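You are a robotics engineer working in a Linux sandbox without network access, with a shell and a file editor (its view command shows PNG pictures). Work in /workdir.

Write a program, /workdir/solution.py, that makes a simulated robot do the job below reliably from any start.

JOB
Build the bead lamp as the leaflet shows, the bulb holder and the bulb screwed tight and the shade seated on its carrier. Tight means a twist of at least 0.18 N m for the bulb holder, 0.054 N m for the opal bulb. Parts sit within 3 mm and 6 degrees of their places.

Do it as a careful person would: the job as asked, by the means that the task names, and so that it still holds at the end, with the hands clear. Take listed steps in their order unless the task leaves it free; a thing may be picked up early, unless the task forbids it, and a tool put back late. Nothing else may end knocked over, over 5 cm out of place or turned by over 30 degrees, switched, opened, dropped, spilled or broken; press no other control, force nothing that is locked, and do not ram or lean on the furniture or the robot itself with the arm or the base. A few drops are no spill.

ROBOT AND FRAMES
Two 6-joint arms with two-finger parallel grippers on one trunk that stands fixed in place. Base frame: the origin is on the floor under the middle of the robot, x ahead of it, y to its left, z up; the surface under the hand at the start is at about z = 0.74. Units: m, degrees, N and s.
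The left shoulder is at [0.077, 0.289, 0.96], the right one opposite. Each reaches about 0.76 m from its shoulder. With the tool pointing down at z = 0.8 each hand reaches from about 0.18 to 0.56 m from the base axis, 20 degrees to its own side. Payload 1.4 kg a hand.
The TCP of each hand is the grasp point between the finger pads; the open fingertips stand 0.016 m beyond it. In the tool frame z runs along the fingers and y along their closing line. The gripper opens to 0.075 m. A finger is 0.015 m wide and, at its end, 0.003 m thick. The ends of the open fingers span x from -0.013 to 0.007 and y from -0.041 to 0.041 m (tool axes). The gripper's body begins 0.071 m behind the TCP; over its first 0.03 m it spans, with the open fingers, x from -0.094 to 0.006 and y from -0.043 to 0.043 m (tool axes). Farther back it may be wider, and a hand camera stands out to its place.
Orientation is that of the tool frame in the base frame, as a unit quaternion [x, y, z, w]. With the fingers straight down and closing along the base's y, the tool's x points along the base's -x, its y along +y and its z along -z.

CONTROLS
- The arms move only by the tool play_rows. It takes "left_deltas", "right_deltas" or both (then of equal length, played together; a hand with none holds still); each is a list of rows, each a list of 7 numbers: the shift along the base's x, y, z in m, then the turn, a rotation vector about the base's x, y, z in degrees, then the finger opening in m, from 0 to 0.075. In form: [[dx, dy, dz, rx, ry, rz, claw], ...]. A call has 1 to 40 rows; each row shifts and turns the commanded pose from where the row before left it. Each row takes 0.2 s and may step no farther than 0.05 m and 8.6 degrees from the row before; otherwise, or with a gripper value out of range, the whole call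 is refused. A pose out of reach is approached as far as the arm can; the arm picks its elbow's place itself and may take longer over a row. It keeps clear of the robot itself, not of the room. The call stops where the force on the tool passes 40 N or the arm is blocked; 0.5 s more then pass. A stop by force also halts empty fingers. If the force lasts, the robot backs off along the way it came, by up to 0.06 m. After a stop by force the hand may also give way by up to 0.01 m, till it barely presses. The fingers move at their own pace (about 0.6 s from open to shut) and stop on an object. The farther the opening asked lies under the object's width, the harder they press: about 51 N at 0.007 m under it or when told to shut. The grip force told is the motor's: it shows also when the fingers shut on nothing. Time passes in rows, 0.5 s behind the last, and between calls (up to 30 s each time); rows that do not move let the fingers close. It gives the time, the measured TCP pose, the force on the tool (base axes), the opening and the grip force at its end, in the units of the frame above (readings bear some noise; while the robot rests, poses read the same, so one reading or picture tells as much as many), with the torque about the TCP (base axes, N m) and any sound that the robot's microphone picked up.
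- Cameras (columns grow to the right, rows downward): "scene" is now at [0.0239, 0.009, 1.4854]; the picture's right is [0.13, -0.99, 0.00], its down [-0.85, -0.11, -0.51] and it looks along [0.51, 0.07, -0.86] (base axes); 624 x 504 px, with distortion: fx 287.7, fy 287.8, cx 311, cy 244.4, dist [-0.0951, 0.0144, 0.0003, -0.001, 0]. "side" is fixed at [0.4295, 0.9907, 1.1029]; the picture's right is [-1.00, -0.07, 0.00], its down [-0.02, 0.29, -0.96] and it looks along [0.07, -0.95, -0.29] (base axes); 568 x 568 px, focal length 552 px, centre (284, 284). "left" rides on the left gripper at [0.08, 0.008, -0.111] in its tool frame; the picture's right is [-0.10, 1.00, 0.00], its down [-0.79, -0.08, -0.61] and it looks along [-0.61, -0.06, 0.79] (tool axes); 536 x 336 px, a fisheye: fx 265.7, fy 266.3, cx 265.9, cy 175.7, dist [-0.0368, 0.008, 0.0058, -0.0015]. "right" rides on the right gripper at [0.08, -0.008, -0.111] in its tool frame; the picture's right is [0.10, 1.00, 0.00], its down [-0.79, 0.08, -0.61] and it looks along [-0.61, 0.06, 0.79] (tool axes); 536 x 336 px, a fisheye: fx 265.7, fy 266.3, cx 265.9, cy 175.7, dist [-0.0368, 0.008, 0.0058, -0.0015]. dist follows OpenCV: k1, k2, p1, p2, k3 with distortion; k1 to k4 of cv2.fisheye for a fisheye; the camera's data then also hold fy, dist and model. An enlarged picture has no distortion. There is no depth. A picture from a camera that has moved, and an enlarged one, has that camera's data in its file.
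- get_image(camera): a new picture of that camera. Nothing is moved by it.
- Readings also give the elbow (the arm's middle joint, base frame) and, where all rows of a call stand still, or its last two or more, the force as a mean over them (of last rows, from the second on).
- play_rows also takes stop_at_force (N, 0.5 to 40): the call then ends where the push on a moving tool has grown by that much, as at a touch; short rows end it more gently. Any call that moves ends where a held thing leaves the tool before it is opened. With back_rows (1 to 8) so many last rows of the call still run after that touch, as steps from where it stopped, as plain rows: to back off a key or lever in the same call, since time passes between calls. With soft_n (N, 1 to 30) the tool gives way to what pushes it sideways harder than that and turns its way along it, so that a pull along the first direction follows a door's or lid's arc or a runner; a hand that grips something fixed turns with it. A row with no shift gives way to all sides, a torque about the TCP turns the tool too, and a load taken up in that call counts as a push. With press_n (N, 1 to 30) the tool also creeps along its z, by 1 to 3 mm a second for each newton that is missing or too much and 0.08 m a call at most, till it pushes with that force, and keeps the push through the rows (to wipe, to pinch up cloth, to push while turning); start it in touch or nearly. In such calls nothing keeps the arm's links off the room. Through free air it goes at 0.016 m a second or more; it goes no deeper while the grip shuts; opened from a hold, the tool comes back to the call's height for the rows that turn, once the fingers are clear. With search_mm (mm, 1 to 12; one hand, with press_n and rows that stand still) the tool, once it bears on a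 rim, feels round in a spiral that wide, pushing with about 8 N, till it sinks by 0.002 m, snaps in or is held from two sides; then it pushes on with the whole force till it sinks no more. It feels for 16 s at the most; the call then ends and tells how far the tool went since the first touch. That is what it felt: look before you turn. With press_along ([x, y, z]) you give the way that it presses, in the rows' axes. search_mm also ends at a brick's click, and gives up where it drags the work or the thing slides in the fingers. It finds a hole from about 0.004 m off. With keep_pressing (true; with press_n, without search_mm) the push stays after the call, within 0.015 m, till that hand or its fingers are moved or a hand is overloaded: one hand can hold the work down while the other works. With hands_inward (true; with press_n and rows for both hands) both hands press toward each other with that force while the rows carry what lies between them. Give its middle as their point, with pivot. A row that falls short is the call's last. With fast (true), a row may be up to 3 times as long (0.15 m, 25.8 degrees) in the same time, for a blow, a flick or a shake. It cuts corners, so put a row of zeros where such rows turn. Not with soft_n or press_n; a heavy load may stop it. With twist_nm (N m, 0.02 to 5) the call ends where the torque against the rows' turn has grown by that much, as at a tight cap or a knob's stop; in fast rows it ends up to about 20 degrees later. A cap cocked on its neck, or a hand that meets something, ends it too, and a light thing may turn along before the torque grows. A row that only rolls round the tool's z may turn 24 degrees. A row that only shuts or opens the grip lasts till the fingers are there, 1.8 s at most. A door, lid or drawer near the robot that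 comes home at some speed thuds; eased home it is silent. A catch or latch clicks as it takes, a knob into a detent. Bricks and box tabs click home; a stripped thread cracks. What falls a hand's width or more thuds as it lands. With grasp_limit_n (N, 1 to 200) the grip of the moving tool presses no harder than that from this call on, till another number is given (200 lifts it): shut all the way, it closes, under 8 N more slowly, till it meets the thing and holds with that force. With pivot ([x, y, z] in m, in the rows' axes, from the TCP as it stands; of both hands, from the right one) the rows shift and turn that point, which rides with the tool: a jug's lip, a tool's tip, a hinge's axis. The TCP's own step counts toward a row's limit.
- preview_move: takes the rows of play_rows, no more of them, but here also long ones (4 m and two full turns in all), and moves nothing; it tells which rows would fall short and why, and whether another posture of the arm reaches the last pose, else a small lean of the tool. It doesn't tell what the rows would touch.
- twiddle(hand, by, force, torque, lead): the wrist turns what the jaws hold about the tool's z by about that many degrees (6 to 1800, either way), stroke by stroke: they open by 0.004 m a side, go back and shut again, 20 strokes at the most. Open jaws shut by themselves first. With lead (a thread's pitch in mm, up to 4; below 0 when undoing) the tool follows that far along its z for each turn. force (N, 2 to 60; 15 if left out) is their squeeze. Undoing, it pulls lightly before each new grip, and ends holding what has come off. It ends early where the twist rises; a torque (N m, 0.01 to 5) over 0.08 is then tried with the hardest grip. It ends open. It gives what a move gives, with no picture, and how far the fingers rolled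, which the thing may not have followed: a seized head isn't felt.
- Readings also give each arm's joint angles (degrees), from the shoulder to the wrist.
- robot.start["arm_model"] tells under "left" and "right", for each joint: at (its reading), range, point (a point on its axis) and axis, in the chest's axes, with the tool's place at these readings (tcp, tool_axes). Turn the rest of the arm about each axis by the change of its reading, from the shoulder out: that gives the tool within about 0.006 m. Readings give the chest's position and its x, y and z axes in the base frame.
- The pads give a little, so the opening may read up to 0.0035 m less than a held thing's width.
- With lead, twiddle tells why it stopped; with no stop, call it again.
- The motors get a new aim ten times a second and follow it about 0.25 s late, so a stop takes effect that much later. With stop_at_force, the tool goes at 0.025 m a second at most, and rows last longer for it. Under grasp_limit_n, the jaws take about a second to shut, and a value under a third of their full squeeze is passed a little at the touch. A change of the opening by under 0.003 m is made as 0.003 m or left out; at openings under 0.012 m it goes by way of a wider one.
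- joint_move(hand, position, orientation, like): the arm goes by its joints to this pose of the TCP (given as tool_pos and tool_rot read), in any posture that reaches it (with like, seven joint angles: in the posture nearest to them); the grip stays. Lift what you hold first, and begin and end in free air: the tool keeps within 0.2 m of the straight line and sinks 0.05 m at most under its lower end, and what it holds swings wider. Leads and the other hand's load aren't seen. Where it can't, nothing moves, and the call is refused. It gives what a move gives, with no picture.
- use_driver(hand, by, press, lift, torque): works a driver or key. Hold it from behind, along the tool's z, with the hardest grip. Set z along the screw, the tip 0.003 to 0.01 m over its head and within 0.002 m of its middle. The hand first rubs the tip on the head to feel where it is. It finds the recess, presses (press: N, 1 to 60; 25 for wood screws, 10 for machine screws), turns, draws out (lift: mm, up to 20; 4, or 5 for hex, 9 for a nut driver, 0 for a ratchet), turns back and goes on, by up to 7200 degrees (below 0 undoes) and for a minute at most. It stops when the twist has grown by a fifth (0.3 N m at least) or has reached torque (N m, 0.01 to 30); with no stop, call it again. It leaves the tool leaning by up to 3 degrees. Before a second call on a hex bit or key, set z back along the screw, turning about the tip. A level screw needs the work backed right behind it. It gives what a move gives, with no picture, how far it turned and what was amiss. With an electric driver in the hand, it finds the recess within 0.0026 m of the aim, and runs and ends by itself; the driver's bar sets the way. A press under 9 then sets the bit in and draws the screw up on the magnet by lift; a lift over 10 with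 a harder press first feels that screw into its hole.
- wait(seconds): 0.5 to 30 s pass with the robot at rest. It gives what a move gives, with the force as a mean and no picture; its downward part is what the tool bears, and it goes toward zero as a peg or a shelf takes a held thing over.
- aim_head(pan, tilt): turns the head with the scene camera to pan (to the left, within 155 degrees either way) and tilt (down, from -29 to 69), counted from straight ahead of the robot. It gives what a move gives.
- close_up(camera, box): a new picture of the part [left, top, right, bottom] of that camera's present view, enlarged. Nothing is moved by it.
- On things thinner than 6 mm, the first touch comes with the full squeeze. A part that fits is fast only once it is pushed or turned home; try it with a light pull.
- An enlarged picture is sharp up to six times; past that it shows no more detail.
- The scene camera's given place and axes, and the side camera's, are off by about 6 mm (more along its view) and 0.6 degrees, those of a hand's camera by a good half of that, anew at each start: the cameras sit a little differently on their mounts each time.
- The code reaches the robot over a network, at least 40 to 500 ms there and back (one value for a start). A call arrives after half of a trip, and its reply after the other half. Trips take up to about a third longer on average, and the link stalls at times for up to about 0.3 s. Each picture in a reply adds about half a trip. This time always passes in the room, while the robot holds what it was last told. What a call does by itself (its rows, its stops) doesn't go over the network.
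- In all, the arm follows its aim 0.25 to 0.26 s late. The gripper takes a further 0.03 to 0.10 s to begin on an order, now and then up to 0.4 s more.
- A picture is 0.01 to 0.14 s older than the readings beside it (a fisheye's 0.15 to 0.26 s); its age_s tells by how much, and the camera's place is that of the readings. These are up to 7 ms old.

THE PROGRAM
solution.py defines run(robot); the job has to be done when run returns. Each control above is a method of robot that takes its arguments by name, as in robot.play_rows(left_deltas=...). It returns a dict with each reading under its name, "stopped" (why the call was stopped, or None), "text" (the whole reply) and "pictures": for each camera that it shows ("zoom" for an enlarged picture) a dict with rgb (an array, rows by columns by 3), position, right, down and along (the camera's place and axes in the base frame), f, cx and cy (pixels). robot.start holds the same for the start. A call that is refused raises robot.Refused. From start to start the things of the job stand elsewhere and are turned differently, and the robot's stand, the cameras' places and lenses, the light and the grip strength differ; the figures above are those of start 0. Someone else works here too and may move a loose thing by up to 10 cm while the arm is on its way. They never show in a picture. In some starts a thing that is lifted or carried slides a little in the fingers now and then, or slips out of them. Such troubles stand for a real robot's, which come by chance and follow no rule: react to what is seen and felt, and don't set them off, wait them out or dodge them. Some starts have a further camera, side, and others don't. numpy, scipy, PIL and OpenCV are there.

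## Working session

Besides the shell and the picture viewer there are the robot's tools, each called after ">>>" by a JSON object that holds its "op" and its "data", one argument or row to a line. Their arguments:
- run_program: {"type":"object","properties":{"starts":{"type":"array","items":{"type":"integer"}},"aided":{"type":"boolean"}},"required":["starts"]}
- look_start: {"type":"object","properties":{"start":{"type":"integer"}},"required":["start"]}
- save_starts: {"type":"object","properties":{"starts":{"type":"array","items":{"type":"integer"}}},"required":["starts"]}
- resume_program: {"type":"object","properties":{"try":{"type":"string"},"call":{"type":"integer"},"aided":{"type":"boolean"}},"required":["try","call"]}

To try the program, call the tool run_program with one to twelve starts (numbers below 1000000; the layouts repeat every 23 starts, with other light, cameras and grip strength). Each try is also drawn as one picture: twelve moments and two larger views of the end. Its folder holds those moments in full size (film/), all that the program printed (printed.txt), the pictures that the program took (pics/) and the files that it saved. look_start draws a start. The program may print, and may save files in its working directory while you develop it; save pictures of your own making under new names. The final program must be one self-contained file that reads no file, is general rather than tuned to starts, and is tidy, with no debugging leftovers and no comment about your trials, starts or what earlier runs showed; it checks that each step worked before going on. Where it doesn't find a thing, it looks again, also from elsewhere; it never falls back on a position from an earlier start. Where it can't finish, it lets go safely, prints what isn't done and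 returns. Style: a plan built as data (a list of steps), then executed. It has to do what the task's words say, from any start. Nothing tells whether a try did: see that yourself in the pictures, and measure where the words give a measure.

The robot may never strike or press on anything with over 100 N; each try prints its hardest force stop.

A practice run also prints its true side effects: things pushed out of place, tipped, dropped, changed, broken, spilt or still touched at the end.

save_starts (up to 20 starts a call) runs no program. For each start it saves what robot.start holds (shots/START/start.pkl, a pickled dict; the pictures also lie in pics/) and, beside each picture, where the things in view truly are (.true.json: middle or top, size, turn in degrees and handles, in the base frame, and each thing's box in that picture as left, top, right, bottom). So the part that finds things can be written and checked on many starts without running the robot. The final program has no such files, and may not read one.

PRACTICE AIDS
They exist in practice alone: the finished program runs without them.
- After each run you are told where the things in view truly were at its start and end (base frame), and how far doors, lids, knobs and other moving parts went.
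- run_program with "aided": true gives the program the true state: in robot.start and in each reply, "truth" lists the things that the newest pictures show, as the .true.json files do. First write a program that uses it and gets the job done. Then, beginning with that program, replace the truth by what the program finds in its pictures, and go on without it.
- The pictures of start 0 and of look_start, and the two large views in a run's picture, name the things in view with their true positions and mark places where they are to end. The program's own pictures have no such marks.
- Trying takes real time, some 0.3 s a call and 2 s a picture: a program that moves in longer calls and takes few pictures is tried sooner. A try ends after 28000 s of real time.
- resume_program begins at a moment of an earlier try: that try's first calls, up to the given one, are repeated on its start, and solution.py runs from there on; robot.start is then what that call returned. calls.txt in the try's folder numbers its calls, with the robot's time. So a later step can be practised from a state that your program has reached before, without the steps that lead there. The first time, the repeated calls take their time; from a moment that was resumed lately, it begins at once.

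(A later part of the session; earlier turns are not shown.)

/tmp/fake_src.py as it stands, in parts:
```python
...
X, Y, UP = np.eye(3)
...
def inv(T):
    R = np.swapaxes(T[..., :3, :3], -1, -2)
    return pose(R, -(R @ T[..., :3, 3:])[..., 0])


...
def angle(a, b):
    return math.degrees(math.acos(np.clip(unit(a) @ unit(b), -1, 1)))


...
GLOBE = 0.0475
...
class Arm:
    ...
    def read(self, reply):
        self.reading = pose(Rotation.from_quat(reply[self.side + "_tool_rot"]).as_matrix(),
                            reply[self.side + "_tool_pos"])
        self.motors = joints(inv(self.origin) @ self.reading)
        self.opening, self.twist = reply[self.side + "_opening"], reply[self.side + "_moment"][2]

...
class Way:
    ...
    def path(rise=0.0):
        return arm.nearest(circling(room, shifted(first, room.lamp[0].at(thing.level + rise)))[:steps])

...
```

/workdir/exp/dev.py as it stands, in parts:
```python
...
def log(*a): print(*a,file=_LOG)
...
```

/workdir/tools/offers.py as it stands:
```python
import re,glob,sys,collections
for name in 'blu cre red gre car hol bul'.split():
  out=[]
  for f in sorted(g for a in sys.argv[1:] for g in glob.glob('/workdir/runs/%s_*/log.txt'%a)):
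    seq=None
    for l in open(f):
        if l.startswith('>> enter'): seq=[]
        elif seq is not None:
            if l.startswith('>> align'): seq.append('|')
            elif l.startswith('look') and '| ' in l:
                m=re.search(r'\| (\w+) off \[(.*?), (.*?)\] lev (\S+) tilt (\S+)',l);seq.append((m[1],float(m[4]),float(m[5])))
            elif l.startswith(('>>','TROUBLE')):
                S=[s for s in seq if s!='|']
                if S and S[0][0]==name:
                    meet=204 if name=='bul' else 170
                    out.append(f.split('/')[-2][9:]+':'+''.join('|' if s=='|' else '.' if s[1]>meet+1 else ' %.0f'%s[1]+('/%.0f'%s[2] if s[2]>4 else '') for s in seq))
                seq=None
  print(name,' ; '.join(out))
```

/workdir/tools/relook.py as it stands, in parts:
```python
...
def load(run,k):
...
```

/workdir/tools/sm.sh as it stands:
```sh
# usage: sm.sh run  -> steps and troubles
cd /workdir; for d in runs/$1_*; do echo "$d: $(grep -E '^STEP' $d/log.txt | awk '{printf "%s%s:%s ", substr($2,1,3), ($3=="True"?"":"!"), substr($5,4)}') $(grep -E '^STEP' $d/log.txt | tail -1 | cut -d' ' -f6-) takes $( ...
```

```bash
cd /workdir; cat > /tmp/b2.py <<'EOF'
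import sys
sys.path.insert(0,'/workdir/tools')
from relook import *
for d in sorted(glob.glob('/workdir/runs/02[78]_*')+glob.glob('/workdir/runs/032_*')):
    L=open(d+'/log.txt').read().split('\n');run=d.split('/')[-1]
    for i,l in enumerate(L):
        if l.startswith('>> enter'):
            ls=[]
            for x in L[i+1:]:
                if x.startswith(('TROUBLE','>> seen','>> lower')): break
                if x.startswith('look'): ls.append(x)
            if '| bul' not in ls[0]: continue
            k=int(ls[0].split()[0][4:]);st=pickle.load(open(d+'/look%03d.pkl'%k,'rb'))
            a=[a for a in st['arms'] if a['held']][0];g=a['grip'];cam=(inv(g)@a['mount'])[:3,3]-GLOBE*UP
            m=re.search(r'lev (\S+) tilt (\S+) ERR (\[.*?\]) tilt (\d+)',ls[0])
            print(run,'looks',len(ls),'est',m[2],'true',m[4],m[3],'camera vs axis %.0f'%angle(cam,UP),'eyes',len(st['sides']))
EOF
python3 /tmp/b2.py
```

```text
027_start11 looks 2 est 0.5 true 1 [0.3, 0.2, 0.1] camera vs axis 75 eyes 2
027_start12 looks 2 est 0.2 true 0 [-0.8, -0.9, 0.2] camera vs axis 104 eyes 2
027_start14 looks 2 est 0.7 true 4 [-0.0, 1.2, -0.2] camera vs axis 24 eyes 2
027_start15 looks 2 est 0.7 true 3 [-0.3, 0.2, 0.2] camera vs axis 14 eyes 2
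027_start16 looks 3 est 1.3 true 2 [-0.3, 1.5, 0.4] camera vs axis 20 eyes 2
027_start17 looks 2 est 0.5 true 3 [-0.8, -1.2, 0.3] camera vs axis 14 eyes 2
027_start19 looks 2 est 0.3 true 0 [-0.3, 0.5, -0.1] camera vs axis 93 eyes 2
027_start20 looks 2 est 1.0 true 5 [0.3, -0.9, 0.2] camera vs axis 21 eyes 2
027_start22 looks 5 est 1.5 true 5 [-0.2, 2.0, -0.4] camera vs axis 33 eyes 2
027_start36 looks 5 est 0.6 true 2 [-0.3, 0.0, 0.3] camera vs axis 12 eyes 2
027_start6 looks 2 est 0.9 true 1 [0.1, -1.0, 1.2] camera vs axis 14 eyes 2
028_start46 looks 2 est 0.2 true 0 [0.1, 0.1, 0.4] camera vs axis 126 eyes 2
028_start47 looks 2 est 0.4 true 1 [0.9, -0.2, 0.2] camera vs axis 90 eyes 2
028_start48 looks 3 est 0.5 true 0 [0.0, 0.1, 0.3] camera vs axis 101 eyes 2
028_start49 looks 5 est 0.6 true 0 [-0.4, 0.4, -0.3] camera vs axis 105 eyes 2
028_start50 looks 2 est 0.6 true 1 [-0.7, -0.1, 0.0] camera vs axis 96 eyes 2
028_start51 looks 3 est 4.6 true 5 [-0.1, -0.4, 0.2] camera vs axis 83 eyes 2
028_start52 looks 2 est 0.2 true 3 [-0.8, -0.9, 0.3] camera vs axis 19 eyes 2
028_start53 looks 2 est 0.4 true 0 [-0.2, -0.0, -0.4] camera vs axis 86 eyes 2
028_start54 looks 3 est 0.7 true 2 [-1.2, -1.5, -0.2] camera vs axis 29 eyes 2
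028_start55 looks 2 est 0.2 true 0 [-0.3, -0.2, -0.1] camera vs axis 87 eyes 2
028_start56 looks 2 est 0.6 true 2 [0.1, -0.3, 0.1] camera vs axis 33 eyes 2
032_start65 looks 10 est 0.5 true 0 [1.0, 0.3, 0.2] camera vs axis 96 eyes 2
032_start66 looks 2 est 0.1 true 2 [0.5, -0.9, -0.3] camera vs axis 21 eyes 2
032_start72 looks 10 est 0.9 true 1 [0.3, -0.5, -0.1] camera vs axis 109 eyes 2
032_start73 looks 7 est 0.4 true 1 [-0.6, -1.0, -0.0] camera vs axis 90 eyes 2
032_start74 looks 3 est 0.6 true 1 [0.2, 0.6, 0.0] camera vs axis 86 eyes 2
032_start75 looks 7 est 0.2 true 5 [-1.1, 0.3, -0.3] camera vs axis 25 eyes 1
032_start76 looks 6 est 1.4 true 7 [-0.3, -0.5, -0.4] camera vs axis 20 eyes 2
032_start77 looks 29 est 0.6 true 9 [-1.6, -2.3, -0.1] camera vs axis 31 eyes 2
032_start77 looks 13 est 1.7 true 14 [-0.2, -2.2, -0.4] camera vs axis 16 eyes 2
032_start78 looks 2 est 0.9 true 1 [-1.3, 0.4, -0.3] camera vs axis 96 eyes 2
032_start79 looks 6 est 0.7 true 1 [-0.3, -0.1, 0.0] camera vs axis 120 eyes 2
032_start80 looks 8 est 0.5 true 1 [-0.6, -0.1, 0.2] camera vs axis 85 eyes 2
032_start82 looks 3 est 0.6 true 2 [-0.5, -0.1, -0.2] camera vs axis 19 eyes 2
```

```bash
cd /workdir; diff -r /tmp/src1 src -x __pycache__ | grep -E '^(diff|[0-9])' | tr '\n' ' '; python3 tools/offers.py 027 028 | grep '^bul'; for s in 65 72 80; do grep -n -E '^(look|>>|TROUBLE|STEP)' runs/032_start$s/log.txt | awk '/STEP holder/{f=1} f&&/>> enter/{g=1} g{print} /seen_on/{if(g)exit}' | sed -E 's/ (r|l) \[[^]]*\]//g; s/(blu|cre|gre|car|sha|blo|red)[0-9]+ //g' | cut -c1-200; done
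```

```text
diff -r -x __pycache__ /tmp/src1/i_grasp.py src/i_grasp.py 25a26,30 diff -r -x __pycache__ /tmp/src1/j_plan.py src/j_plan.py 6,8c6,8 diff -r -x __pycache__ /tmp/src1/k_skills.py src/k_skills.py 111,113c111,157 diff -r -x __pycache__ /tmp/src1/n_run.py src/n_run.py 58,59c58,59 61c61 63c63,66 69,72c72,74 bul 11:|. 196 ; 12:|. 196 ; 14:|. 196 ; 15:|. 196 ; 16:|.. 196 ; 17:|. 195 ; 19:|. 196 ; 20:|. 196 ; 22:|.... 195 ; 36:|.... 198 ; 6:|. 196 ; 46:|. 195 ; 47:|. 196 ; 48:|.. 196 ; 49:|.... 196 ; 50:|. 195 ; 51:| 204/5. 198 ; 52:|. 196 ; 53:|. 195 ; 54:|.. 195 ; 55:|. 195 ; 56:|. 196
584:>> enter  
585:>> align     
598:look80 bul85 foo100 hol76 grip [-0.2, 0.1, 0.4, -0.2, -0.0, 0.0]  0.6s | bul off [1.3, 0.4] lev 206.2 tilt 0.5 ERR [1.0, 0.3, 0.2] tilt 0 yaw -107.0/-18.0 ft 0
611:look81 bul89 foo100 hol77 grip [0.0, 0.0, -0.0, -0.2, 0.1, -0.1]  0.7s | bul off [1.0, 0.5] lev 208.7 tilt 0.8 ERR [0.6, 0.2, -0.3] tilt 1 yaw -107.0/-18.0 ft 0
624:look82 bul87 foo100 hol79 grip [0.0, 0.0, 0.0, -0.2, 0.2, -0.1]  0.6s | bul off [0.9, 1.0] lev 209.5 tilt 0.8 ERR [0.5, 0.6, 0.5] tilt 1 yaw -107.0/-18.0 ft 0
627:look83 bul86 foo100 hol75 grip [-0.0, -0.0, 0.1, -0.1, -0.1, -0.0]  0.6s | bul off [0.2, 0.5] lev 207.9 tilt 0.7 ERR [0.8, 0.3, -0.1] tilt 0 yaw -107.0/-18.0 ft 0
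630:look84 bul94 foo100 hol77 grip [1.1, 0.0, -1.8, 1.3, 2.2, 0.9]  0.5s | bul off [0.8, 1.5] lev 201.0 tilt 1.3 ERR [0.3, 0.1, 0.0] tilt 1 yaw -104.0/-18.0 ft 0
633:look85 bul83 foo100 hol78 grip [1.5, 0.4, -2.5, 3.3, 4.0, 2.7]  0.7s | bul off [4.1, 4.9] lev 201.2 tilt 2.9 ERR [1.4, 1.1, 0.2] tilt 9 yaw -93.0/-18.0 ft 0
636:look86 bul94 foo100 hol72 grip [1.8, 0.3, -4.6, 2.9, 5.0, 1.6]  0.6s | bul off [1.9, 1.6] lev 213.3 tilt 8.8 ERR [0.4, -0.4, -0.1] tilt 9 yaw -93.0/-18.0 ft 0
637:>> align     
644:look87 bul89 foo100 hol84 grip [-0.0, 0.0, 0.2, 0.3, -0.6, 0.1]  0.7s | bul off [-0.2, 0.1] lev 209.6 tilt 0.7 ERR [0.6, -0.3, 0.6] tilt 0 yaw -93.0/-18.0 ft 0
647:look88 bul86 foo100 hol84 grip [-0.0, 0.0, 0.0, 0.1, -0.1, 0.1]  0.7s | bul off [-0.2, -0.4] lev 208.9 tilt 0.6 ERR [0.5, 0.4, -0.2] tilt 0 yaw -93.0/-18.0 ft 0
650:look89 bul91 foo100 hol76 grip [0.1, 0.0, -0.3, 0.9, 0.0, 0.3]  0.6s | bul off [0.2, -0.2] lev 195.7 tilt 0.2 ERR [0.2, -0.1, 0.7] tilt 0 yaw -93.0/-18.0 ft 0
654:>> seen_on_lamp   bulb
533:>> enter  
534:>> align     
547:look72 bul88 hol80 grip [-0.1, 0.0, 0.2, -0.1, -0.2, 0.0]  0.9s | bul off [0.7, -0.8] lev 210.0 tilt 0.9 ERR [0.3, -0.5, -0.1] tilt 1 yaw 107.0/144.0 ft 0
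552:look73 bul82 hol80 grip [0.0, -0.1, -0.0, -0.2, -0.2, -0.2]  0.9s | bul off [-0.4, -0.2] lev 206.8 tilt 0.3 ERR [-0.3, 0.0, -0.2] tilt 0 yaw 107.0/144.0 ft 0
555:look74 bul91 hol81 grip [0.6, 0.0, -2.0, -0.9, 2.1, -0.2]  0.9s | bul off [1.3, -0.8] lev 200.2 tilt 1.2 ERR [0.6, -0.4, 0.2] tilt 1 yaw 107.0/144.0 ft 0
558:look75 bul81 hol81 grip [0.1, 0.4, -0.4, -1.0, -0.6, 0.2]  0.9s | bul off [4.2, -4.7] lev 199.9 tilt 2.4 ERR [1.0, -1.8, 0.9] tilt 5 yaw 105.0/144.0 ft 0
561:look76 bul92 hol82 grip [1.1, -0.3, -5.4, -4.9, 5.5, -1.4]  0.9s | bul off [0.9, -0.4] lev 212.7 tilt 4.5 ERR [0.2, -0.8, 0.6] tilt 5 yaw 104.0/144.0 ft 0
562:>> align     
567:look77 bul86 hol82 grip [-0.1, 0.1, 0.0, -0.3, 0.0, 0.1]  0.9s | bul off [0.3, 0.5] lev 209.1 tilt 0.4 ERR [0.5, -0.6, 0.1] tilt 1 yaw 104.0/144.0 ft 0
580:look78 bul92 hol83 grip [0.0, -0.1, 0.1, -0.2, -0.2, -0.2]  0.9s | bul off [0.6, 0.0] lev 213.5 tilt 1.0 ERR [0.2, -0.5, 0.4] tilt 1 yaw 105.0/144.0 ft 0
587:look79 bul82 hol81 grip [-0.0, 0.1, -0.0, -0.3, -0.0, 0.1]  0.9s | bul off [-0.8, -0.1] lev 208.0 tilt 0.2 ERR [0.1, -0.1, -0.1] tilt 0 yaw 105.0/144.0 ft 0
590:look80 bul84 hol82 grip [0.0, 0.0, -0.0, -0.1, -0.1, 0.0]  1.0s | bul off [-0.5, 0.8] lev 207.4 tilt 0.1 ERR [0.4, -0.1, 0.3] tilt 0 yaw 105.0/144.0 ft 0
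593:look81 bul92 hol84 grip [-0.0, 0.0, 0.0, -0.9, -0.3, -0.1]  0.9s | bul off [0.1, -0.1] lev 195.7 tilt 0.5 ERR [-0.1, 0.1, 0.7] tilt 0 yaw 105.0/144.0 ft 0
597:>> seen_on_lamp   bulb
706:>> enter  
707:>> align     
712:look84 bul83 foo94 hol68 grip [0.1, 0.1, -0.0, 0.1, -0.1, 0.2]  0.7s | bul off [0.2, 0.7] lev 208.1 tilt 0.5 ERR [-0.6, -0.1, 0.2] tilt 1 yaw 128.0/132.0 ft 0
725:look85 bul83 foo94 hol68 grip [-0.1, -0.0, 0.0, 0.1, -0.1, 0.0]  0.7s | bul off [-0.3, -0.2] lev 208.4 tilt 0.2 ERR [-0.4, -0.1, 0.4] tilt 1 yaw 128.0/132.0 ft 0
728:look86 bul90 foo94 hol71 grip [1.7, 0.1, -2.4, -0.1, 3.6, -0.0]  0.7s | bul off [-0.2, -1.4] lev 200.8 tilt 2.6 ERR [-0.4, 0.2, -0.2] tilt 2 yaw 128.0/132.0 ft 0
731:look87 bul89 foo94 hol68 grip [1.7, 0.0, -2.7, -0.4, 3.8, -0.2]  0.6s | bul off [-0.0, -0.4] lev 200.2 tilt 2.4 ERR [-0.2, 0.4, 0.1] tilt 2 yaw 128.0/132.0 ft 0
734:look88 bul78 foo94 hol68 grip [-0.0, -0.0, -0.1, -2.3, 0.1, -1.6]  3.0s | bul off [-0.5, 0.3] lev 209.4 tilt 3.2 ERR [0.5, 0.6, 0.4] tilt 3 yaw 128.0/132.0 ft 0
735:>> align     
748:look89 bul82 foo94 hol69 grip [-0.1, -0.1, 0.2, 0.1, -0.0, -0.0]  0.6s | bul off [-0.5, -0.0] lev 208.8 tilt 0.4 ERR [-0.3, 0.1, 0.8] tilt 1 yaw 129.0/132.0 ft 0
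753:look90 bul80 foo89 hol71 grip [-0.0, -0.0, 0.0, 3.0, -0.0, 1.9]  3.1s | bul off [-0.0, 0.3] lev 207.7 tilt 0.4 ERR [-0.2, 0.2, 0.7] tilt 1 yaw 128.0/132.0 ft 0
756:look91 bul91 foo89 hol69 grip [0.6, 0.1, -1.0, -0.6, 1.5, -0.3]  0.7s | bul off [-0.0, 0.5] lev 195.7 tilt 0.7 ERR [0.3, 0.2, 0.8] tilt 0 yaw 128.0/132.0 ft 0
760:>> seen_on_lamp   bulb
```

```bash
cd /workdir; cat > /tmp/c1.py <<'EOF'
import sys,glob,os,cv2,numpy as np
ims=[]
for run in sys.argv[1:]:
    fs=sorted(glob.glob('/workdir/runs/%s/pics/*.png'%run),key=lambda f:int(os.path.basename(f).split('_')[0]))
    calls=[l.split() for l in open('/workdir/runs/%s/calls.txt'%run)]
    pc=[c for c in calls if c[3] in('get_image','close_up')]
    fs=[f for f in fs if not os.path.basename(f).startswith('000')]
    print(run,len(fs),len(pc))
    for i,f in enumerate(fs):
        if f.endswith('_scene.png') and i+1<len(fs) and 'zoom' in fs[i+1]: print('  survey',os.path.basename(f))
EOF
python3 /tmp/c1.py 031_start65 031_start66; ls runs/031_start65/pics | sed -n 9,40p | tr '\n' ' '; awk '{printf "%s:%s ", $1, substr($4,1,1)}' runs/031_start65/calls.txt | grep -o -E '[0-9]+:g ([0-9]+:c ){4,}' | cut -d: -f1 | while read n; do grep "^$n " runs/031_start65/calls.txt; done;  awk '{printf "%s:%s ", $1, substr($4,1,1)}' runs/031_start66/calls.txt | grep -o -E '[0-9]+:g ([0-9]+:c ){4,}' | cut -d: -f1 | while read n; do grep "^$n " runs/031_start66/calls.txt; done
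```

```text
031_start65 335 335
  survey 010_scene.png
  survey 583_scene.png
031_start66 452 452
  survey 010_scene.png
  survey 216_scene.png
  survey 801_scene.png
001_right.json 001_right.png 002_left.json 002_left.png 010_scene.json 010_scene.png 011_zoom.json 011_zoom.png 012_zoom.json 012_zoom.png 013_zoom.json 013_zoom.png 014_zoom.json 014_zoom.png 015_zoom.json 015_zoom.png 016_zoom.json 016_zoom.png 019_right.json 019_right.png 020_zoom.json 020_zoom.png 022_right.json 022_right.png 023_zoom.json 023_zoom.png 028_right.json 028_right.png 029_zoom.json 029_zoom.png 032_right.json 032_right.png 8 17.5 s get_image
534 889.9 s get_image
8 14.7 s get_image
186 270.5 s get_image
746 1040.9 s get_image
```

```bash
cd /workdir; rm -f view/a.png; python3 - <<'EOF'
import glob,os,cv2,numpy as np
rows=[]
for run,n in(('031_start65',583),('031_start66',801)):
    fs=sorted(glob.glob('/workdir/runs/%s/pics/*.png'%run),key=lambda f:int(os.path.basename(f).split('_')[0]))
    fs=[f for f in fs if int(os.path.basename(f).split('_')[0])<n and 'zoom' not in f][-12:]
    ims=[]
    for f in fs:
        im=cv2.resize(cv2.imread(f),(322,202),interpolation=cv2.INTER_AREA);cv2.putText(im,os.path.basename(f),(5,15),0,0.5,(0,255,255),1);ims.append(im)
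    rows+=[np.hstack(ims[:6]),np.hstack(ims[6:])]
cv2.imwrite('view/a.png',np.vstack(rows))
EOF
```

```text
(no output)
```

View /workdir/view/a.png

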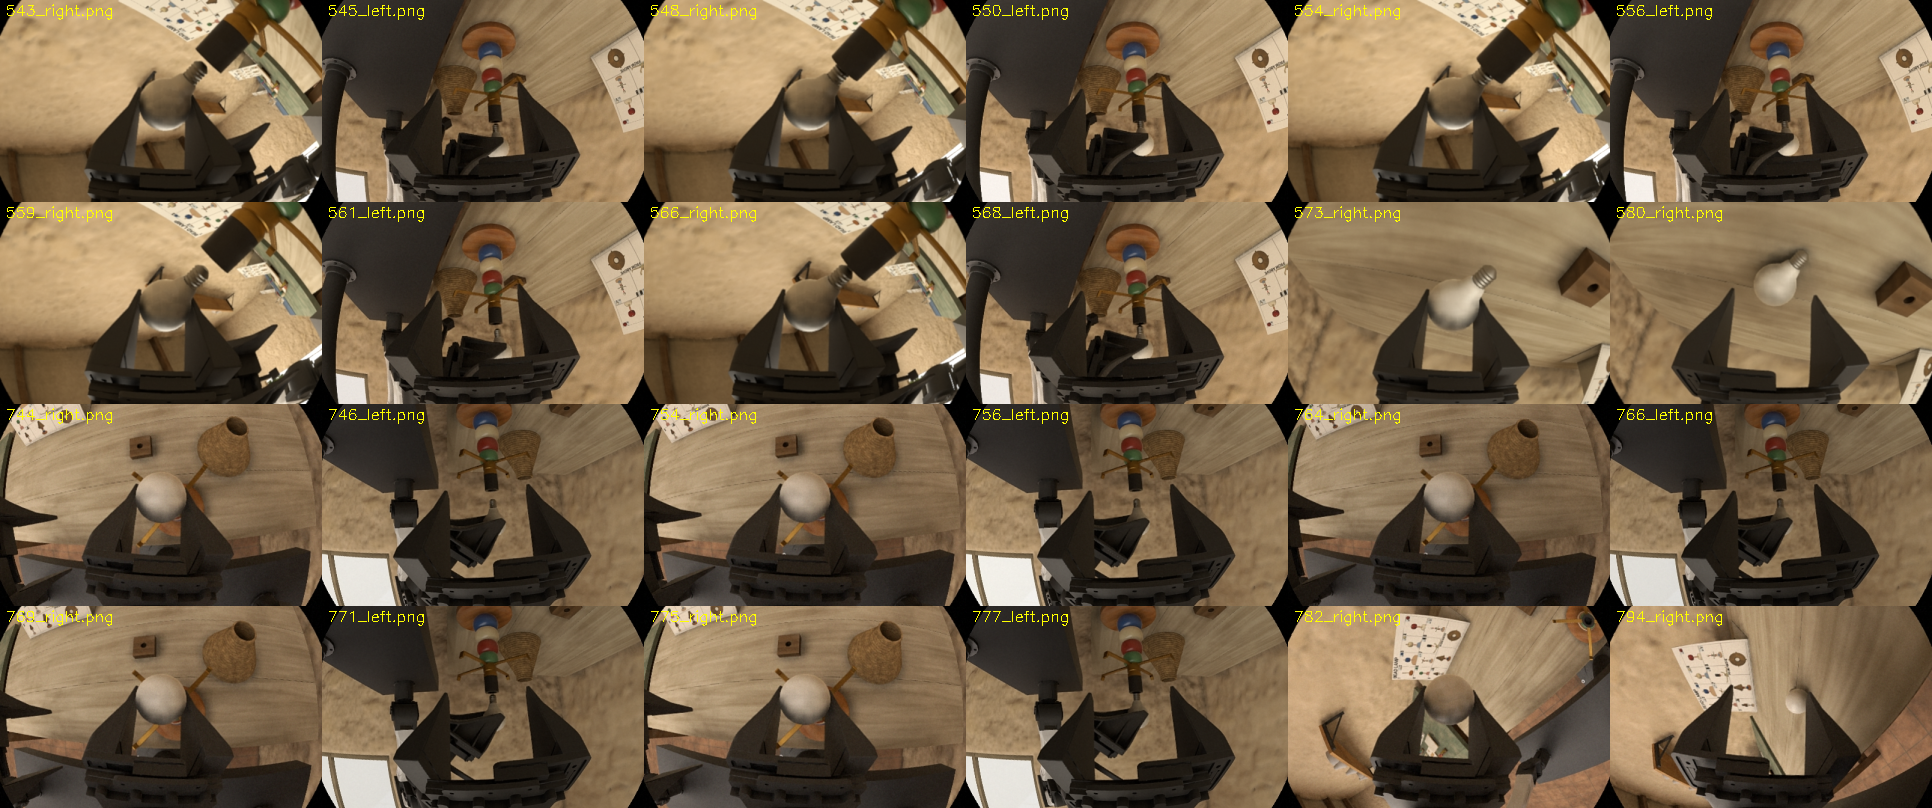

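```bash
cd /workdir; ls; ls src; wc -l src/*.py; diff -r src /tmp/keep/src_031 && echo same; cp /tmp/keep/solution_031.py solution.py
```

```text
exp
log.txt
pics
runs
shots
solution.py
src
start0
tools
view
a_geom.py
b_view.py
c_shapes.py
d_fit.py
e_arm.py
f_room.py
g_look.py
h_scene.py
i_grasp.py
j_plan.py
k_skills.py
l_mount.py
m_screw.py
n_run.py
    89 src/a_geom.py
   100 src/b_view.py
   173 src/c_shapes.py
   198 src/d_fit.py
   320 src/e_arm.py
   148 src/f_room.py
   195 src/g_look.py
   231 src/h_scene.py
   138 src/i_grasp.py
   146 src/j_plan.py
   205 src/k_skills.py
   159 src/l_mount.py
    92 src/m_screw.py
   155 src/n_run.py
  2349 total
same
```

```bash
cd /workdir; cat src/g_look.py src/f_room.py
```

```text
from f_room import *


def table_tone(view, room, hiding):
    """The table's own tones in a picture, or None where too little of it shows."""
    x, y = np.meshgrid(np.arange(room.front + 0.02, 0.85, 0.015), np.arange(-0.47, 0.66, 0.015))
    P = np.c_[x.ravel(), y.ravel(), np.full(x.size, TABLE)]
    P = P[view.inside(view.project(P), 8) & (apply(inv(view.T), P)[:, 2] > 0.04)]
    for thing in hiding:
        P = P[~thing.hides(view.T[:3, 3], P, 0.006)]
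    if len(P) < 25:
        return None
    tones = np.log(sample(view.image, view.project(P))) @ TONES
    return np.median(tones[tones[:, 0] > np.percentile(tones[:, 0], 75) - 0.45], 0).astype(np.float32)


def zoom_of(robot, view, box):
    """A new, enlarged picture of a part of a view."""
    zoom = View(robot.close_up(camera=view.name, box=[int(v) for v in box])["pictures"]["zoom"], view.name)
    zoom.T = view.T.copy()
    u, v = np.meshgrid(np.linspace(8, zoom.width - 8, 30), np.linspace(8, zoom.height - 8, 30))
    here = np.c_[u.ravel(), v.ravel()]
    there = view.pixels(np.c_[(here - zoom.centre) / zoom.focal, np.ones(len(here))])
    both = view.inside(there, 2)
    change = np.log(sample(zoom.image, here[both]) / sample(view.image, there[both])) @ TONES
    zoom.table = (view.table + np.median(change, 0)).astype(np.float32)
    return zoom


def enlarge(robot, view, points):
    """An enlarged picture of that part of a view which shows the points, or None if it shows none."""
    uv = view.project(points)
    size = np.array([view.width, view.height])
    low, high = np.clip(uv.min(0), 0, size), np.clip(uv.max(0), 0, size)
    if (high - low).min() < 2:
        return None
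    half = np.minimum(max(0.58 * (high - low).max(), 0.09 * view.width), size / 2)
    middle = np.clip((low + high) / 2, half, size - half)
    return zoom_of(robot, view, np.r_[middle - half, middle + half])


def resting(members, doubt):
    """The freedom of things on the table whose place is known within doubt (m)."""
    thing = members[0]
    turn = min(12.0, math.degrees(doubt / 0.025)) if len(members) == 1 else 0.3
    if abs(thing.axis[2]) > 0.98:
        return Free(members, thing.T[:3, 3], spread([doubt, doubt, 0.0002], [0.03, 0.03, turn]))
    return Free(members, thing.centre, spread([doubt, doubt, 0.0006], [0.7, 0.7, turn]))


def fitted(thing):
    """The freedom of a part on the lamp against the foot."""
    turn = math.degrees(thing.doubt / 0.025)
    tilt = turn if thing.name in ("holder", "bulb", "shade") else turn / 8
    side = thing.doubt if thing.name == "shade" else 0.0003
    return Free([thing], thing.T[:3, 3], spread([side, side, thing.doubt - 0.0007], [tilt, tilt, turn]))


def gripped(thing, T, slip):
    """The freedom of a thing that may have slipped so far (m) in the fingers of a tool at T."""
    slip += 0.0003
    turns = 3000 * slip if thing.name == "bulb" else [0.8, 2500 * slip, 0.8]
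    return Free([thing], T[:3, 3], spread([slip, 0.0006, slip], turns, T[:3, :3]))


class Eye:
    """New pictures from an arm's camera, with how the arm stood. close gives points to be enlarged."""

    def __init__(self, room, arm, close=None):
        self.arm, self.hand, self.state = arm, arm.hand, (arm.motors, arm.sense)
        view = View(room.robot.get_image(camera=arm.side)["pictures"][arm.side], arm.side)
        view.T = arm.T @ arm.mount
        tone = table_tone(view, room, list(room.things.values()) + room.fixtures[1:] + [a.hand for a in room.arms])
        view.table = arm.tone = tone if tone is not None else view.table if arm.tone is None else arm.tone
        zoom = None if close is None else enlarge(room.robot, view, close)
        self.views = [view] if zoom is None else [view, zoom]
        # Looks from one place repeat their errors, so a watching arm is never taken to be known exactly.
        self.prior, self.free = arm.model.doubt(*self.state) + (arm.held is None) * spread(0.0007, 0.06), None

    def find_mount(self):
        """Measure how the camera sits against its own open fingers."""
        view = self.views[0]
        free = Free([view], view.T[:3, 3], spread(0.002, 0.2))
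        if fit([(view, self.hand)], [free], search=0.008, reaches=(0.003, 0.002, 0.001))[0][0] > 0.35:
            self.arm.mount = inv(self.hand.T) @ view.T
        view.T = self.hand.T @ self.arm.mount

    def learn(self):
        """Correct the arm and its grip by where the pictures were found to be taken from."""
        if self.free is not None:
            self.arm.model.learn(*self.state, self.hand.T, self.free.cov)
        if self.arm.held is not None:
            self.arm.grip = inv(self.hand.T) @ self.arm.held.T


def with_cap(share, views, bulb, others):
    """The bulb's share, with its cap counting for half where that is in view: the globe fits at any turn."""
    met = []
    for view in views:
        _, uv, normal, colour = outline(view, bulb, others)
        cap, gain = colour == "steel", view.f / np.linalg.norm(bulb.at(0) - view.T[:3, 3])
        if cap.any():
            met += list(snap(view, uv[cap], normal[cap], colour[cap], max(2.5, 0.001 * gain), gain)[1] > 0.3)
    return share if len(met) < 12 else (share + np.mean(met)) / 2


def match(room, eyes, slip=0.0):
    """Move the cameras and the things in view till their outlines lie on the pictures' edges.

    slip (m) is how far a held thing may have moved in the fingers. Gives for each thing
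    in view the share of its outline that was seen where it is now taken to be."""
    views = [view for eye in eyes for view in eye.views]
    hands = [eye.hand for eye in eyes] + [arm.hand for arm in room.arms if all(arm is not e.arm for e in eyes)]
    everything = list(room.things.values()) + hands + room.fixtures[1:]
    pairs = [(v, t) for v in views for t in room.things.values() if len(outline(v, t, everything)[0]) >= 10]
    before = [(member, member.T) for member in views + everything]
    shares = {}
    for _ in range(3):
        for member, T in before:
            member.T = T
        seen, frees = {thing for _, thing in pairs}, []
        doubts = [thing.doubt for thing in seen] + [slip]
        for eye in eyes:
            held = [] if eye.arm.held is None else [eye.arm.held]
            eye.free = Free(eye.views + [eye.hand] + held, eye.hand.T[:3, 3], eye.prior)
            frees += [eye.free] + [gripped(thing, eye.hand.T, slip) for thing in held]
            doubts.append(math.sqrt(np.trace(eye.prior[:3, :3]) + 0.04 * np.trace(eye.prior[3:, 3:])))
        if not pairs:
            break
        lamp = [thing for thing in room.standing() if thing in room.lamp]
        frees += [resting([thing], thing.doubt) for thing in room.standing() if thing in seen and thing not in lamp]
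        if seen.intersection(lamp):
            frees += [resting(lamp, lamp[0].doubt)] + [fitted(thing) for thing in lamp[1:] if thing in seen]
        search = min(2.5 * max(doubts), 0.04) if max(doubts) > 0.0028 else 0.0
        reaches = (0.008, 0.004, 0.002, 0.001) if search > 0.02 else (0.004, 0.002, 0.001, 0.0006)
        result = dict(zip(pairs, fit(pairs, frees, everything, search, reaches)))
        for thing in seen:
            met = np.array([value for pair, value in result.items() if pair[1] is thing])
            shares[thing] = float(met[:, 0] @ met[:, 1] / max(1, met[:, 1].sum()))
        kept = [pair for pair in pairs if shares[pair[1]] > 0.4]
        if len(kept) == len(pairs):
            break
        pairs = kept
    for thing in shares:
        if thing.name == "bulb":
            shares[thing] = with_cap(shares[thing], views, thing, everything)
    return shares, everything


def swings(T, point, axes, span, step):
    """Pose T turned about a point by up to span degrees about each of the axes."""
    turns = itertools.product(np.radians(np.arange(-span, span + 1, step)), repeat=len(axes))
    R = rot(np.array(list(turns)) @ np.array(axes))
    return pose(R, point - R @ point) @ T


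def guess(room, views, thing, others):
    """The likeliest other pose of a thing, from slipping in the fingers or turning where it rests."""
    arm, search, poses = room.bearer(thing), 0.012, thing.T[None]
    if arm is not None and thing.name == "bulb":
        across = unit(np.cross(arm.T[:3, 1], thing.axis))
        poses = swings(thing.T, thing.at(GLOBE), [across, np.cross(across, thing.axis)], 64, 8)
        globe, *stem = thing.pieces
        thing, search = Thing("bulb", [Piece(globe.hull.points, None)] + stem, thing.T), 0.004
    elif arm is not None:
        poses = swings(thing.T, arm.T[:3, 3], [arm.T[:3, 1]], 36, 6)
    elif thing.name == "carrier":
        poses = swings(thing.T, thing.at(0), [UP], 45, 3)
    elif abs(thing.axis[2]) < 0.9:
        poses = swings(thing.T, thing.at(GLOBE) if thing.name == "bulb" else thing.centre, [UP], 48, 6)
    return ranked(views, thing, poses, others, search, 6.0)[0]


def look(room, arms, sought=None, close=None, slip=0.0):
    """Look through the arms' cameras and correct the arms, what they hold and the things in view.

    The sought thing is tried in other poses too. Gives the shares as match does."""
    room.square_up()
    eyes = [Eye(room, arm, close) for arm in arms]
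    shares, everything = match(room, eyes, slip)
    if sought is not None and shares.get(sought, 1.0) < (0.8 if sought.name == "bulb" else 0.65):
        first = [(member, member.T) for member in everything + [v for eye in eyes for v in eye.views]]
        sought.T, sought.doubt = guess(room, [eye.views[-1] for eye in eyes], sought, everything), 0.006
        again = match(room, eyes, max(slip, 0.005))[0]
        if again.get(sought, 0.0) > shares[sought]:
            shares = again
        else:
            for member, T in first:
                member.T = T
    for eye in eyes:
        eye.learn()
    for thing, share in shares.items():
        if share > 0.6 and min(np.linalg.norm(thing.centre - eye.views[0].T[:3, 3]) for eye in eyes) < 0.35:
            thing.doubt = 0.001
    return shares
from e_arm import *

READY = np.radians([0, -15, -15, 80, 0, 0])
PARKED = {"left": np.radians([55, -15, 22, 80, 0, 0]), "right": np.radians([-40, -15, 22, 80, 0, 0])}


def hand_balls(opening):
    """Balls (x, y, z, radius) in tool axes that cover a hand with the room it should keep."""
    finger = [(-5, 1, 15.5, 2.5), (2.5, 1, 15.5, 2.5), (-11.5, 1.5, 12, 2.5), (5.5, 1.5, 12, 2.5), (-3, 2, 4, 3),
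              (-19, 2.5, 0, 4), (5, 3, -2, 4.5), (-30, 3, -14, 5), (-11, 4, -14, 6), (3, 5, -17, 7), (-42, 4, -28, 6),
              (-19, 6, -32, 8), (1, 8, -34, 9), (-56, 6, -44, 8), (-28, 9, -50, 11), (0, 13, -52, 12),
              (-73, 6, -53, 8), (-89, 3, -57, 7), (-89, 16, -57, 7), (-40, 15, -62, 12), (-2, 17, -66, 13)]
    balls = [(x, side * (500 * opening + y), z, r) for x, y, z, r in finger for side in (1, -1)]
    balls += [(x, y, -82, 16) for x in np.linspace(-83, -4, 5) for y in np.linspace(-34, 34, 4)]
    balls += [(x, y, -72, 5) for x in (-93, 5) for y in (-42, -14, 14, 42)]
    balls += [(-44, y, -105, 40) for y in (-25, 25)] + [(-44, 0, -135, 45), (-44, 0, -170, 52)]
    balls += [(x, 0, -122, 19) for x in (10, 35, 60)] + [(89, y, -122, 24) for y in (-9, 9)]
    return np.array(balls) / 1000


def arm_balls(arm, q, opening):
    """Centres and radii of the balls that cover an arm in each of these postures."""
    T, points, _ = chain(q)
    hand = hand_balls(opening)
    links = [points[:, i] + t * (points[:, i + 1] - points[:, i])
             for i, t in ((1, 0.7), (2, 0), (2, 0.25), (2, 0.5), (2, 0.75), (3, 0), (3, 0.5))]
    centres = np.concatenate([apply(T @ arm.model.tool, hand[:, :3]), np.stack(links, 1)], 1)
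    return apply(arm.model.base, centres), np.r_[hand[:, 3], [0.055] * len(links)]


class Room:
    """What stands where, and the arms' ways through it."""

    def __init__(self, robot):
        self.robot = robot
        self.arms = [Arm(robot, side) for side in ("right", "left")]
        self.things, self.lamp = {}, []
        self.fixtures = [Thing("trunk", [prism([(-200, 600), (165, 600), (165, 895), (-200, 895)], -420, 420, None),
                                         prism([(-200, 895), (30, 895), (30, 1600), (-200, 1600)], -60, 60, None)])]
        self.front, self.head, self.site = 0.3, None, None
        self.random = np.random.default_rng(0)

    def other(self, arm):
        return self.arms[arm is self.arms[0]]

    def bearer(self, thing):
        return next((arm for arm in self.arms if arm.held is thing), None)

    def square_up(self):
        """Set the things flat on the table, and the lamp's parts on its axis: on their seats, unless still unscrewed."""
        for thing in self.standing():
            if thing not in self.lamp[1:]:
                axis = thing.axis if abs(thing.axis[2]) < 0.98 else np.sign(thing.axis[2]) * UP
                thing.T = grounded(thing, straightened(thing, axis, thing.at(0)))
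        for thing in self.lamp[1:]:
            if thing.name != "shade":
                level = thing.level if thing.name in SCREWED and not thing.tight else LEVELS[thing.name][2]
                thing.T = straightened(thing, UP, self.lamp[0].at(level))
        for arm in self.arms:
            arm.square_grip()

    def standing(self):
        """The things that no hand holds."""
        return [t for t in self.things.values() if self.bearer(t) is None]

    def clearance(self, arm, q, opening, load=None, things=None, floor=0.0):
        """The free room (m) round an arm in each posture. A load is a thing with its pose in tool axes.

        The table counts as that much farther off as floor says."""
        centres, radii = arm_balls(arm, q, opening)
        if load is not None:
            thing, grip = load
            centres = np.concatenate([centres, apply(arm.model.forward(q) @ grip, thing.dots)], 1)
            radii = np.r_[radii, np.zeros(len(thing.dots))]
        points = centres.reshape(-1, 3)
        free = np.minimum(points[:, 2] - TABLE + floor, 0.72 - np.abs(points[:, 1] - 0.07))
        low, high = points.min(0) - 0.1, points.max(0) + 0.1
        if things is None:
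            things = [thing for thing in self.things.values() if thing is not arm.held]
        for thing in things + self.fixtures:
            if (thing.centre + thing.radius > low).all() and (thing.centre - thing.radius < high).all():
                free = np.minimum(free, thing.distance(points, 0.1))
        return (free.reshape(len(q), -1) - radii).min(1)

    def apart(self, arm, q, posture=None):
        """How far an arm in each posture stays from the other arm, as it stands or in the given posture.

        The robot itself keeps its cuffs well apart; once it has balked, it is left more room."""
        other = self.other(arm)
        mine, a = arm_balls(arm, q, arm.opening)
        theirs, b = arm_balls(other, (other.q if posture is None else posture)[None], other.opening)
        cuffs = np.linalg.norm(mine[:, -2] - theirs[0, -2], axis=1) - 0.225
        mine, a, theirs, b = mine[:, a > 0.011], a[a > 0.011], theirs[0, b > 0.011], b[b > 0.011]
        free = (np.linalg.norm(mine[:, :, None] - theirs, axis=3) - a[:, None] - b).min((1, 2))
        return np.minimum(free, cuffs) - 0.025 * (arm.balked or other.balked)

    def raised(self, arm, q, rise):
        T = arm.model.forward(q)
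        out = (T[:3, 3] - arm.origin[:3, 3]) * [1, 1, 0]
        pull = np.clip(np.linalg.norm(out) - 0.38, -rise / 3, rise / 2)
        return np.clip(arm.solve(shifted(T, rise * UP - pull * unit(out)))[0], LOWEST + 0.06, HIGHEST - 0.06)

    def ways(self, arm, start, goal):
        """Lists of postures by way of which an arm might go, the simplest first."""
        yield [start, goal]
        for rise in (0.05, 0.1, 0.16, 0.24):
            a, b = self.raised(arm, start, rise), self.raised(arm, goal, rise)
            yield [start, self.raised(arm, (start + goal) / 2, rise), goal]
            yield [start, a, goal]
            yield [start, b, goal]
            yield [start, a, b, goal]
        a, b = (np.r_[q[0], READY[1:4], q[4:]] for q in (start, goal))
        yield [start, a, b, goal]
        for _ in range(60):
            via = [self.raised(arm, q, self.random.uniform(0, 0.25)) + self.random.normal(0, 0.2, 6) for q in (start, goal)]
            yield [start, *np.clip(via, LOWEST + 0.06, HIGHEST - 0.06), goal]

    def route(self, arm, goal, upright=False):
        """A clear path of postures from where an arm is to the goal, or None."""
        load = None if arm.held is None else (arm.held, arm.grip)
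        best, best_score = None, -1.0
        for way in self.ways(arm, arm.q, goal):
            path = np.vstack([np.linspace(a, b, int(np.abs(b - a).max() / 0.05) + 2) for a, b in zip(way, way[1:])])
            T = arm.model.forward(path)
            free = np.minimum(self.clearance(arm, path, arm.opening, load), self.apart(arm, path) - 0.02)
            ends = [min(0.7 * free[k], free[k] - 0.003) + 0.2 * np.linalg.norm(T[:, :3, 3] - T[k, :3, 3], axis=1)
                    for k in (0, -1)]
            score = (free - np.minimum(np.minimum(*ends), 0.028)).min()
            if upright:
                score = min(score, ((T @ arm.grip)[:, 2, 2].min() - 0.975) / 4)
            if score > best_score and free.min() > min(0.004, free[0] - 0.003, max(free[-1], 0.0) - 0.003):
                best, best_score = path, score
            if best_score >= 0:
                break
        return best

    def travel(self, arm, goal, pace=1.0, upright=False):
        """Take an arm to a posture, round whatever is in its way."""
        path = self.route(arm, goal, upright)
        if path is None:
            raise Trouble("the %s arm has no clear way" % arm.side)
        stopped = arm.follow(path, pace)
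        if stopped:
            raise Trouble("the %s arm was stopped on its way: %s" % (arm.side, stopped))

    def park(self, arm):
        if np.abs(arm.q - PARKED[arm.side]).max() > 0.15:
            self.travel(arm, PARKED[arm.side])
```

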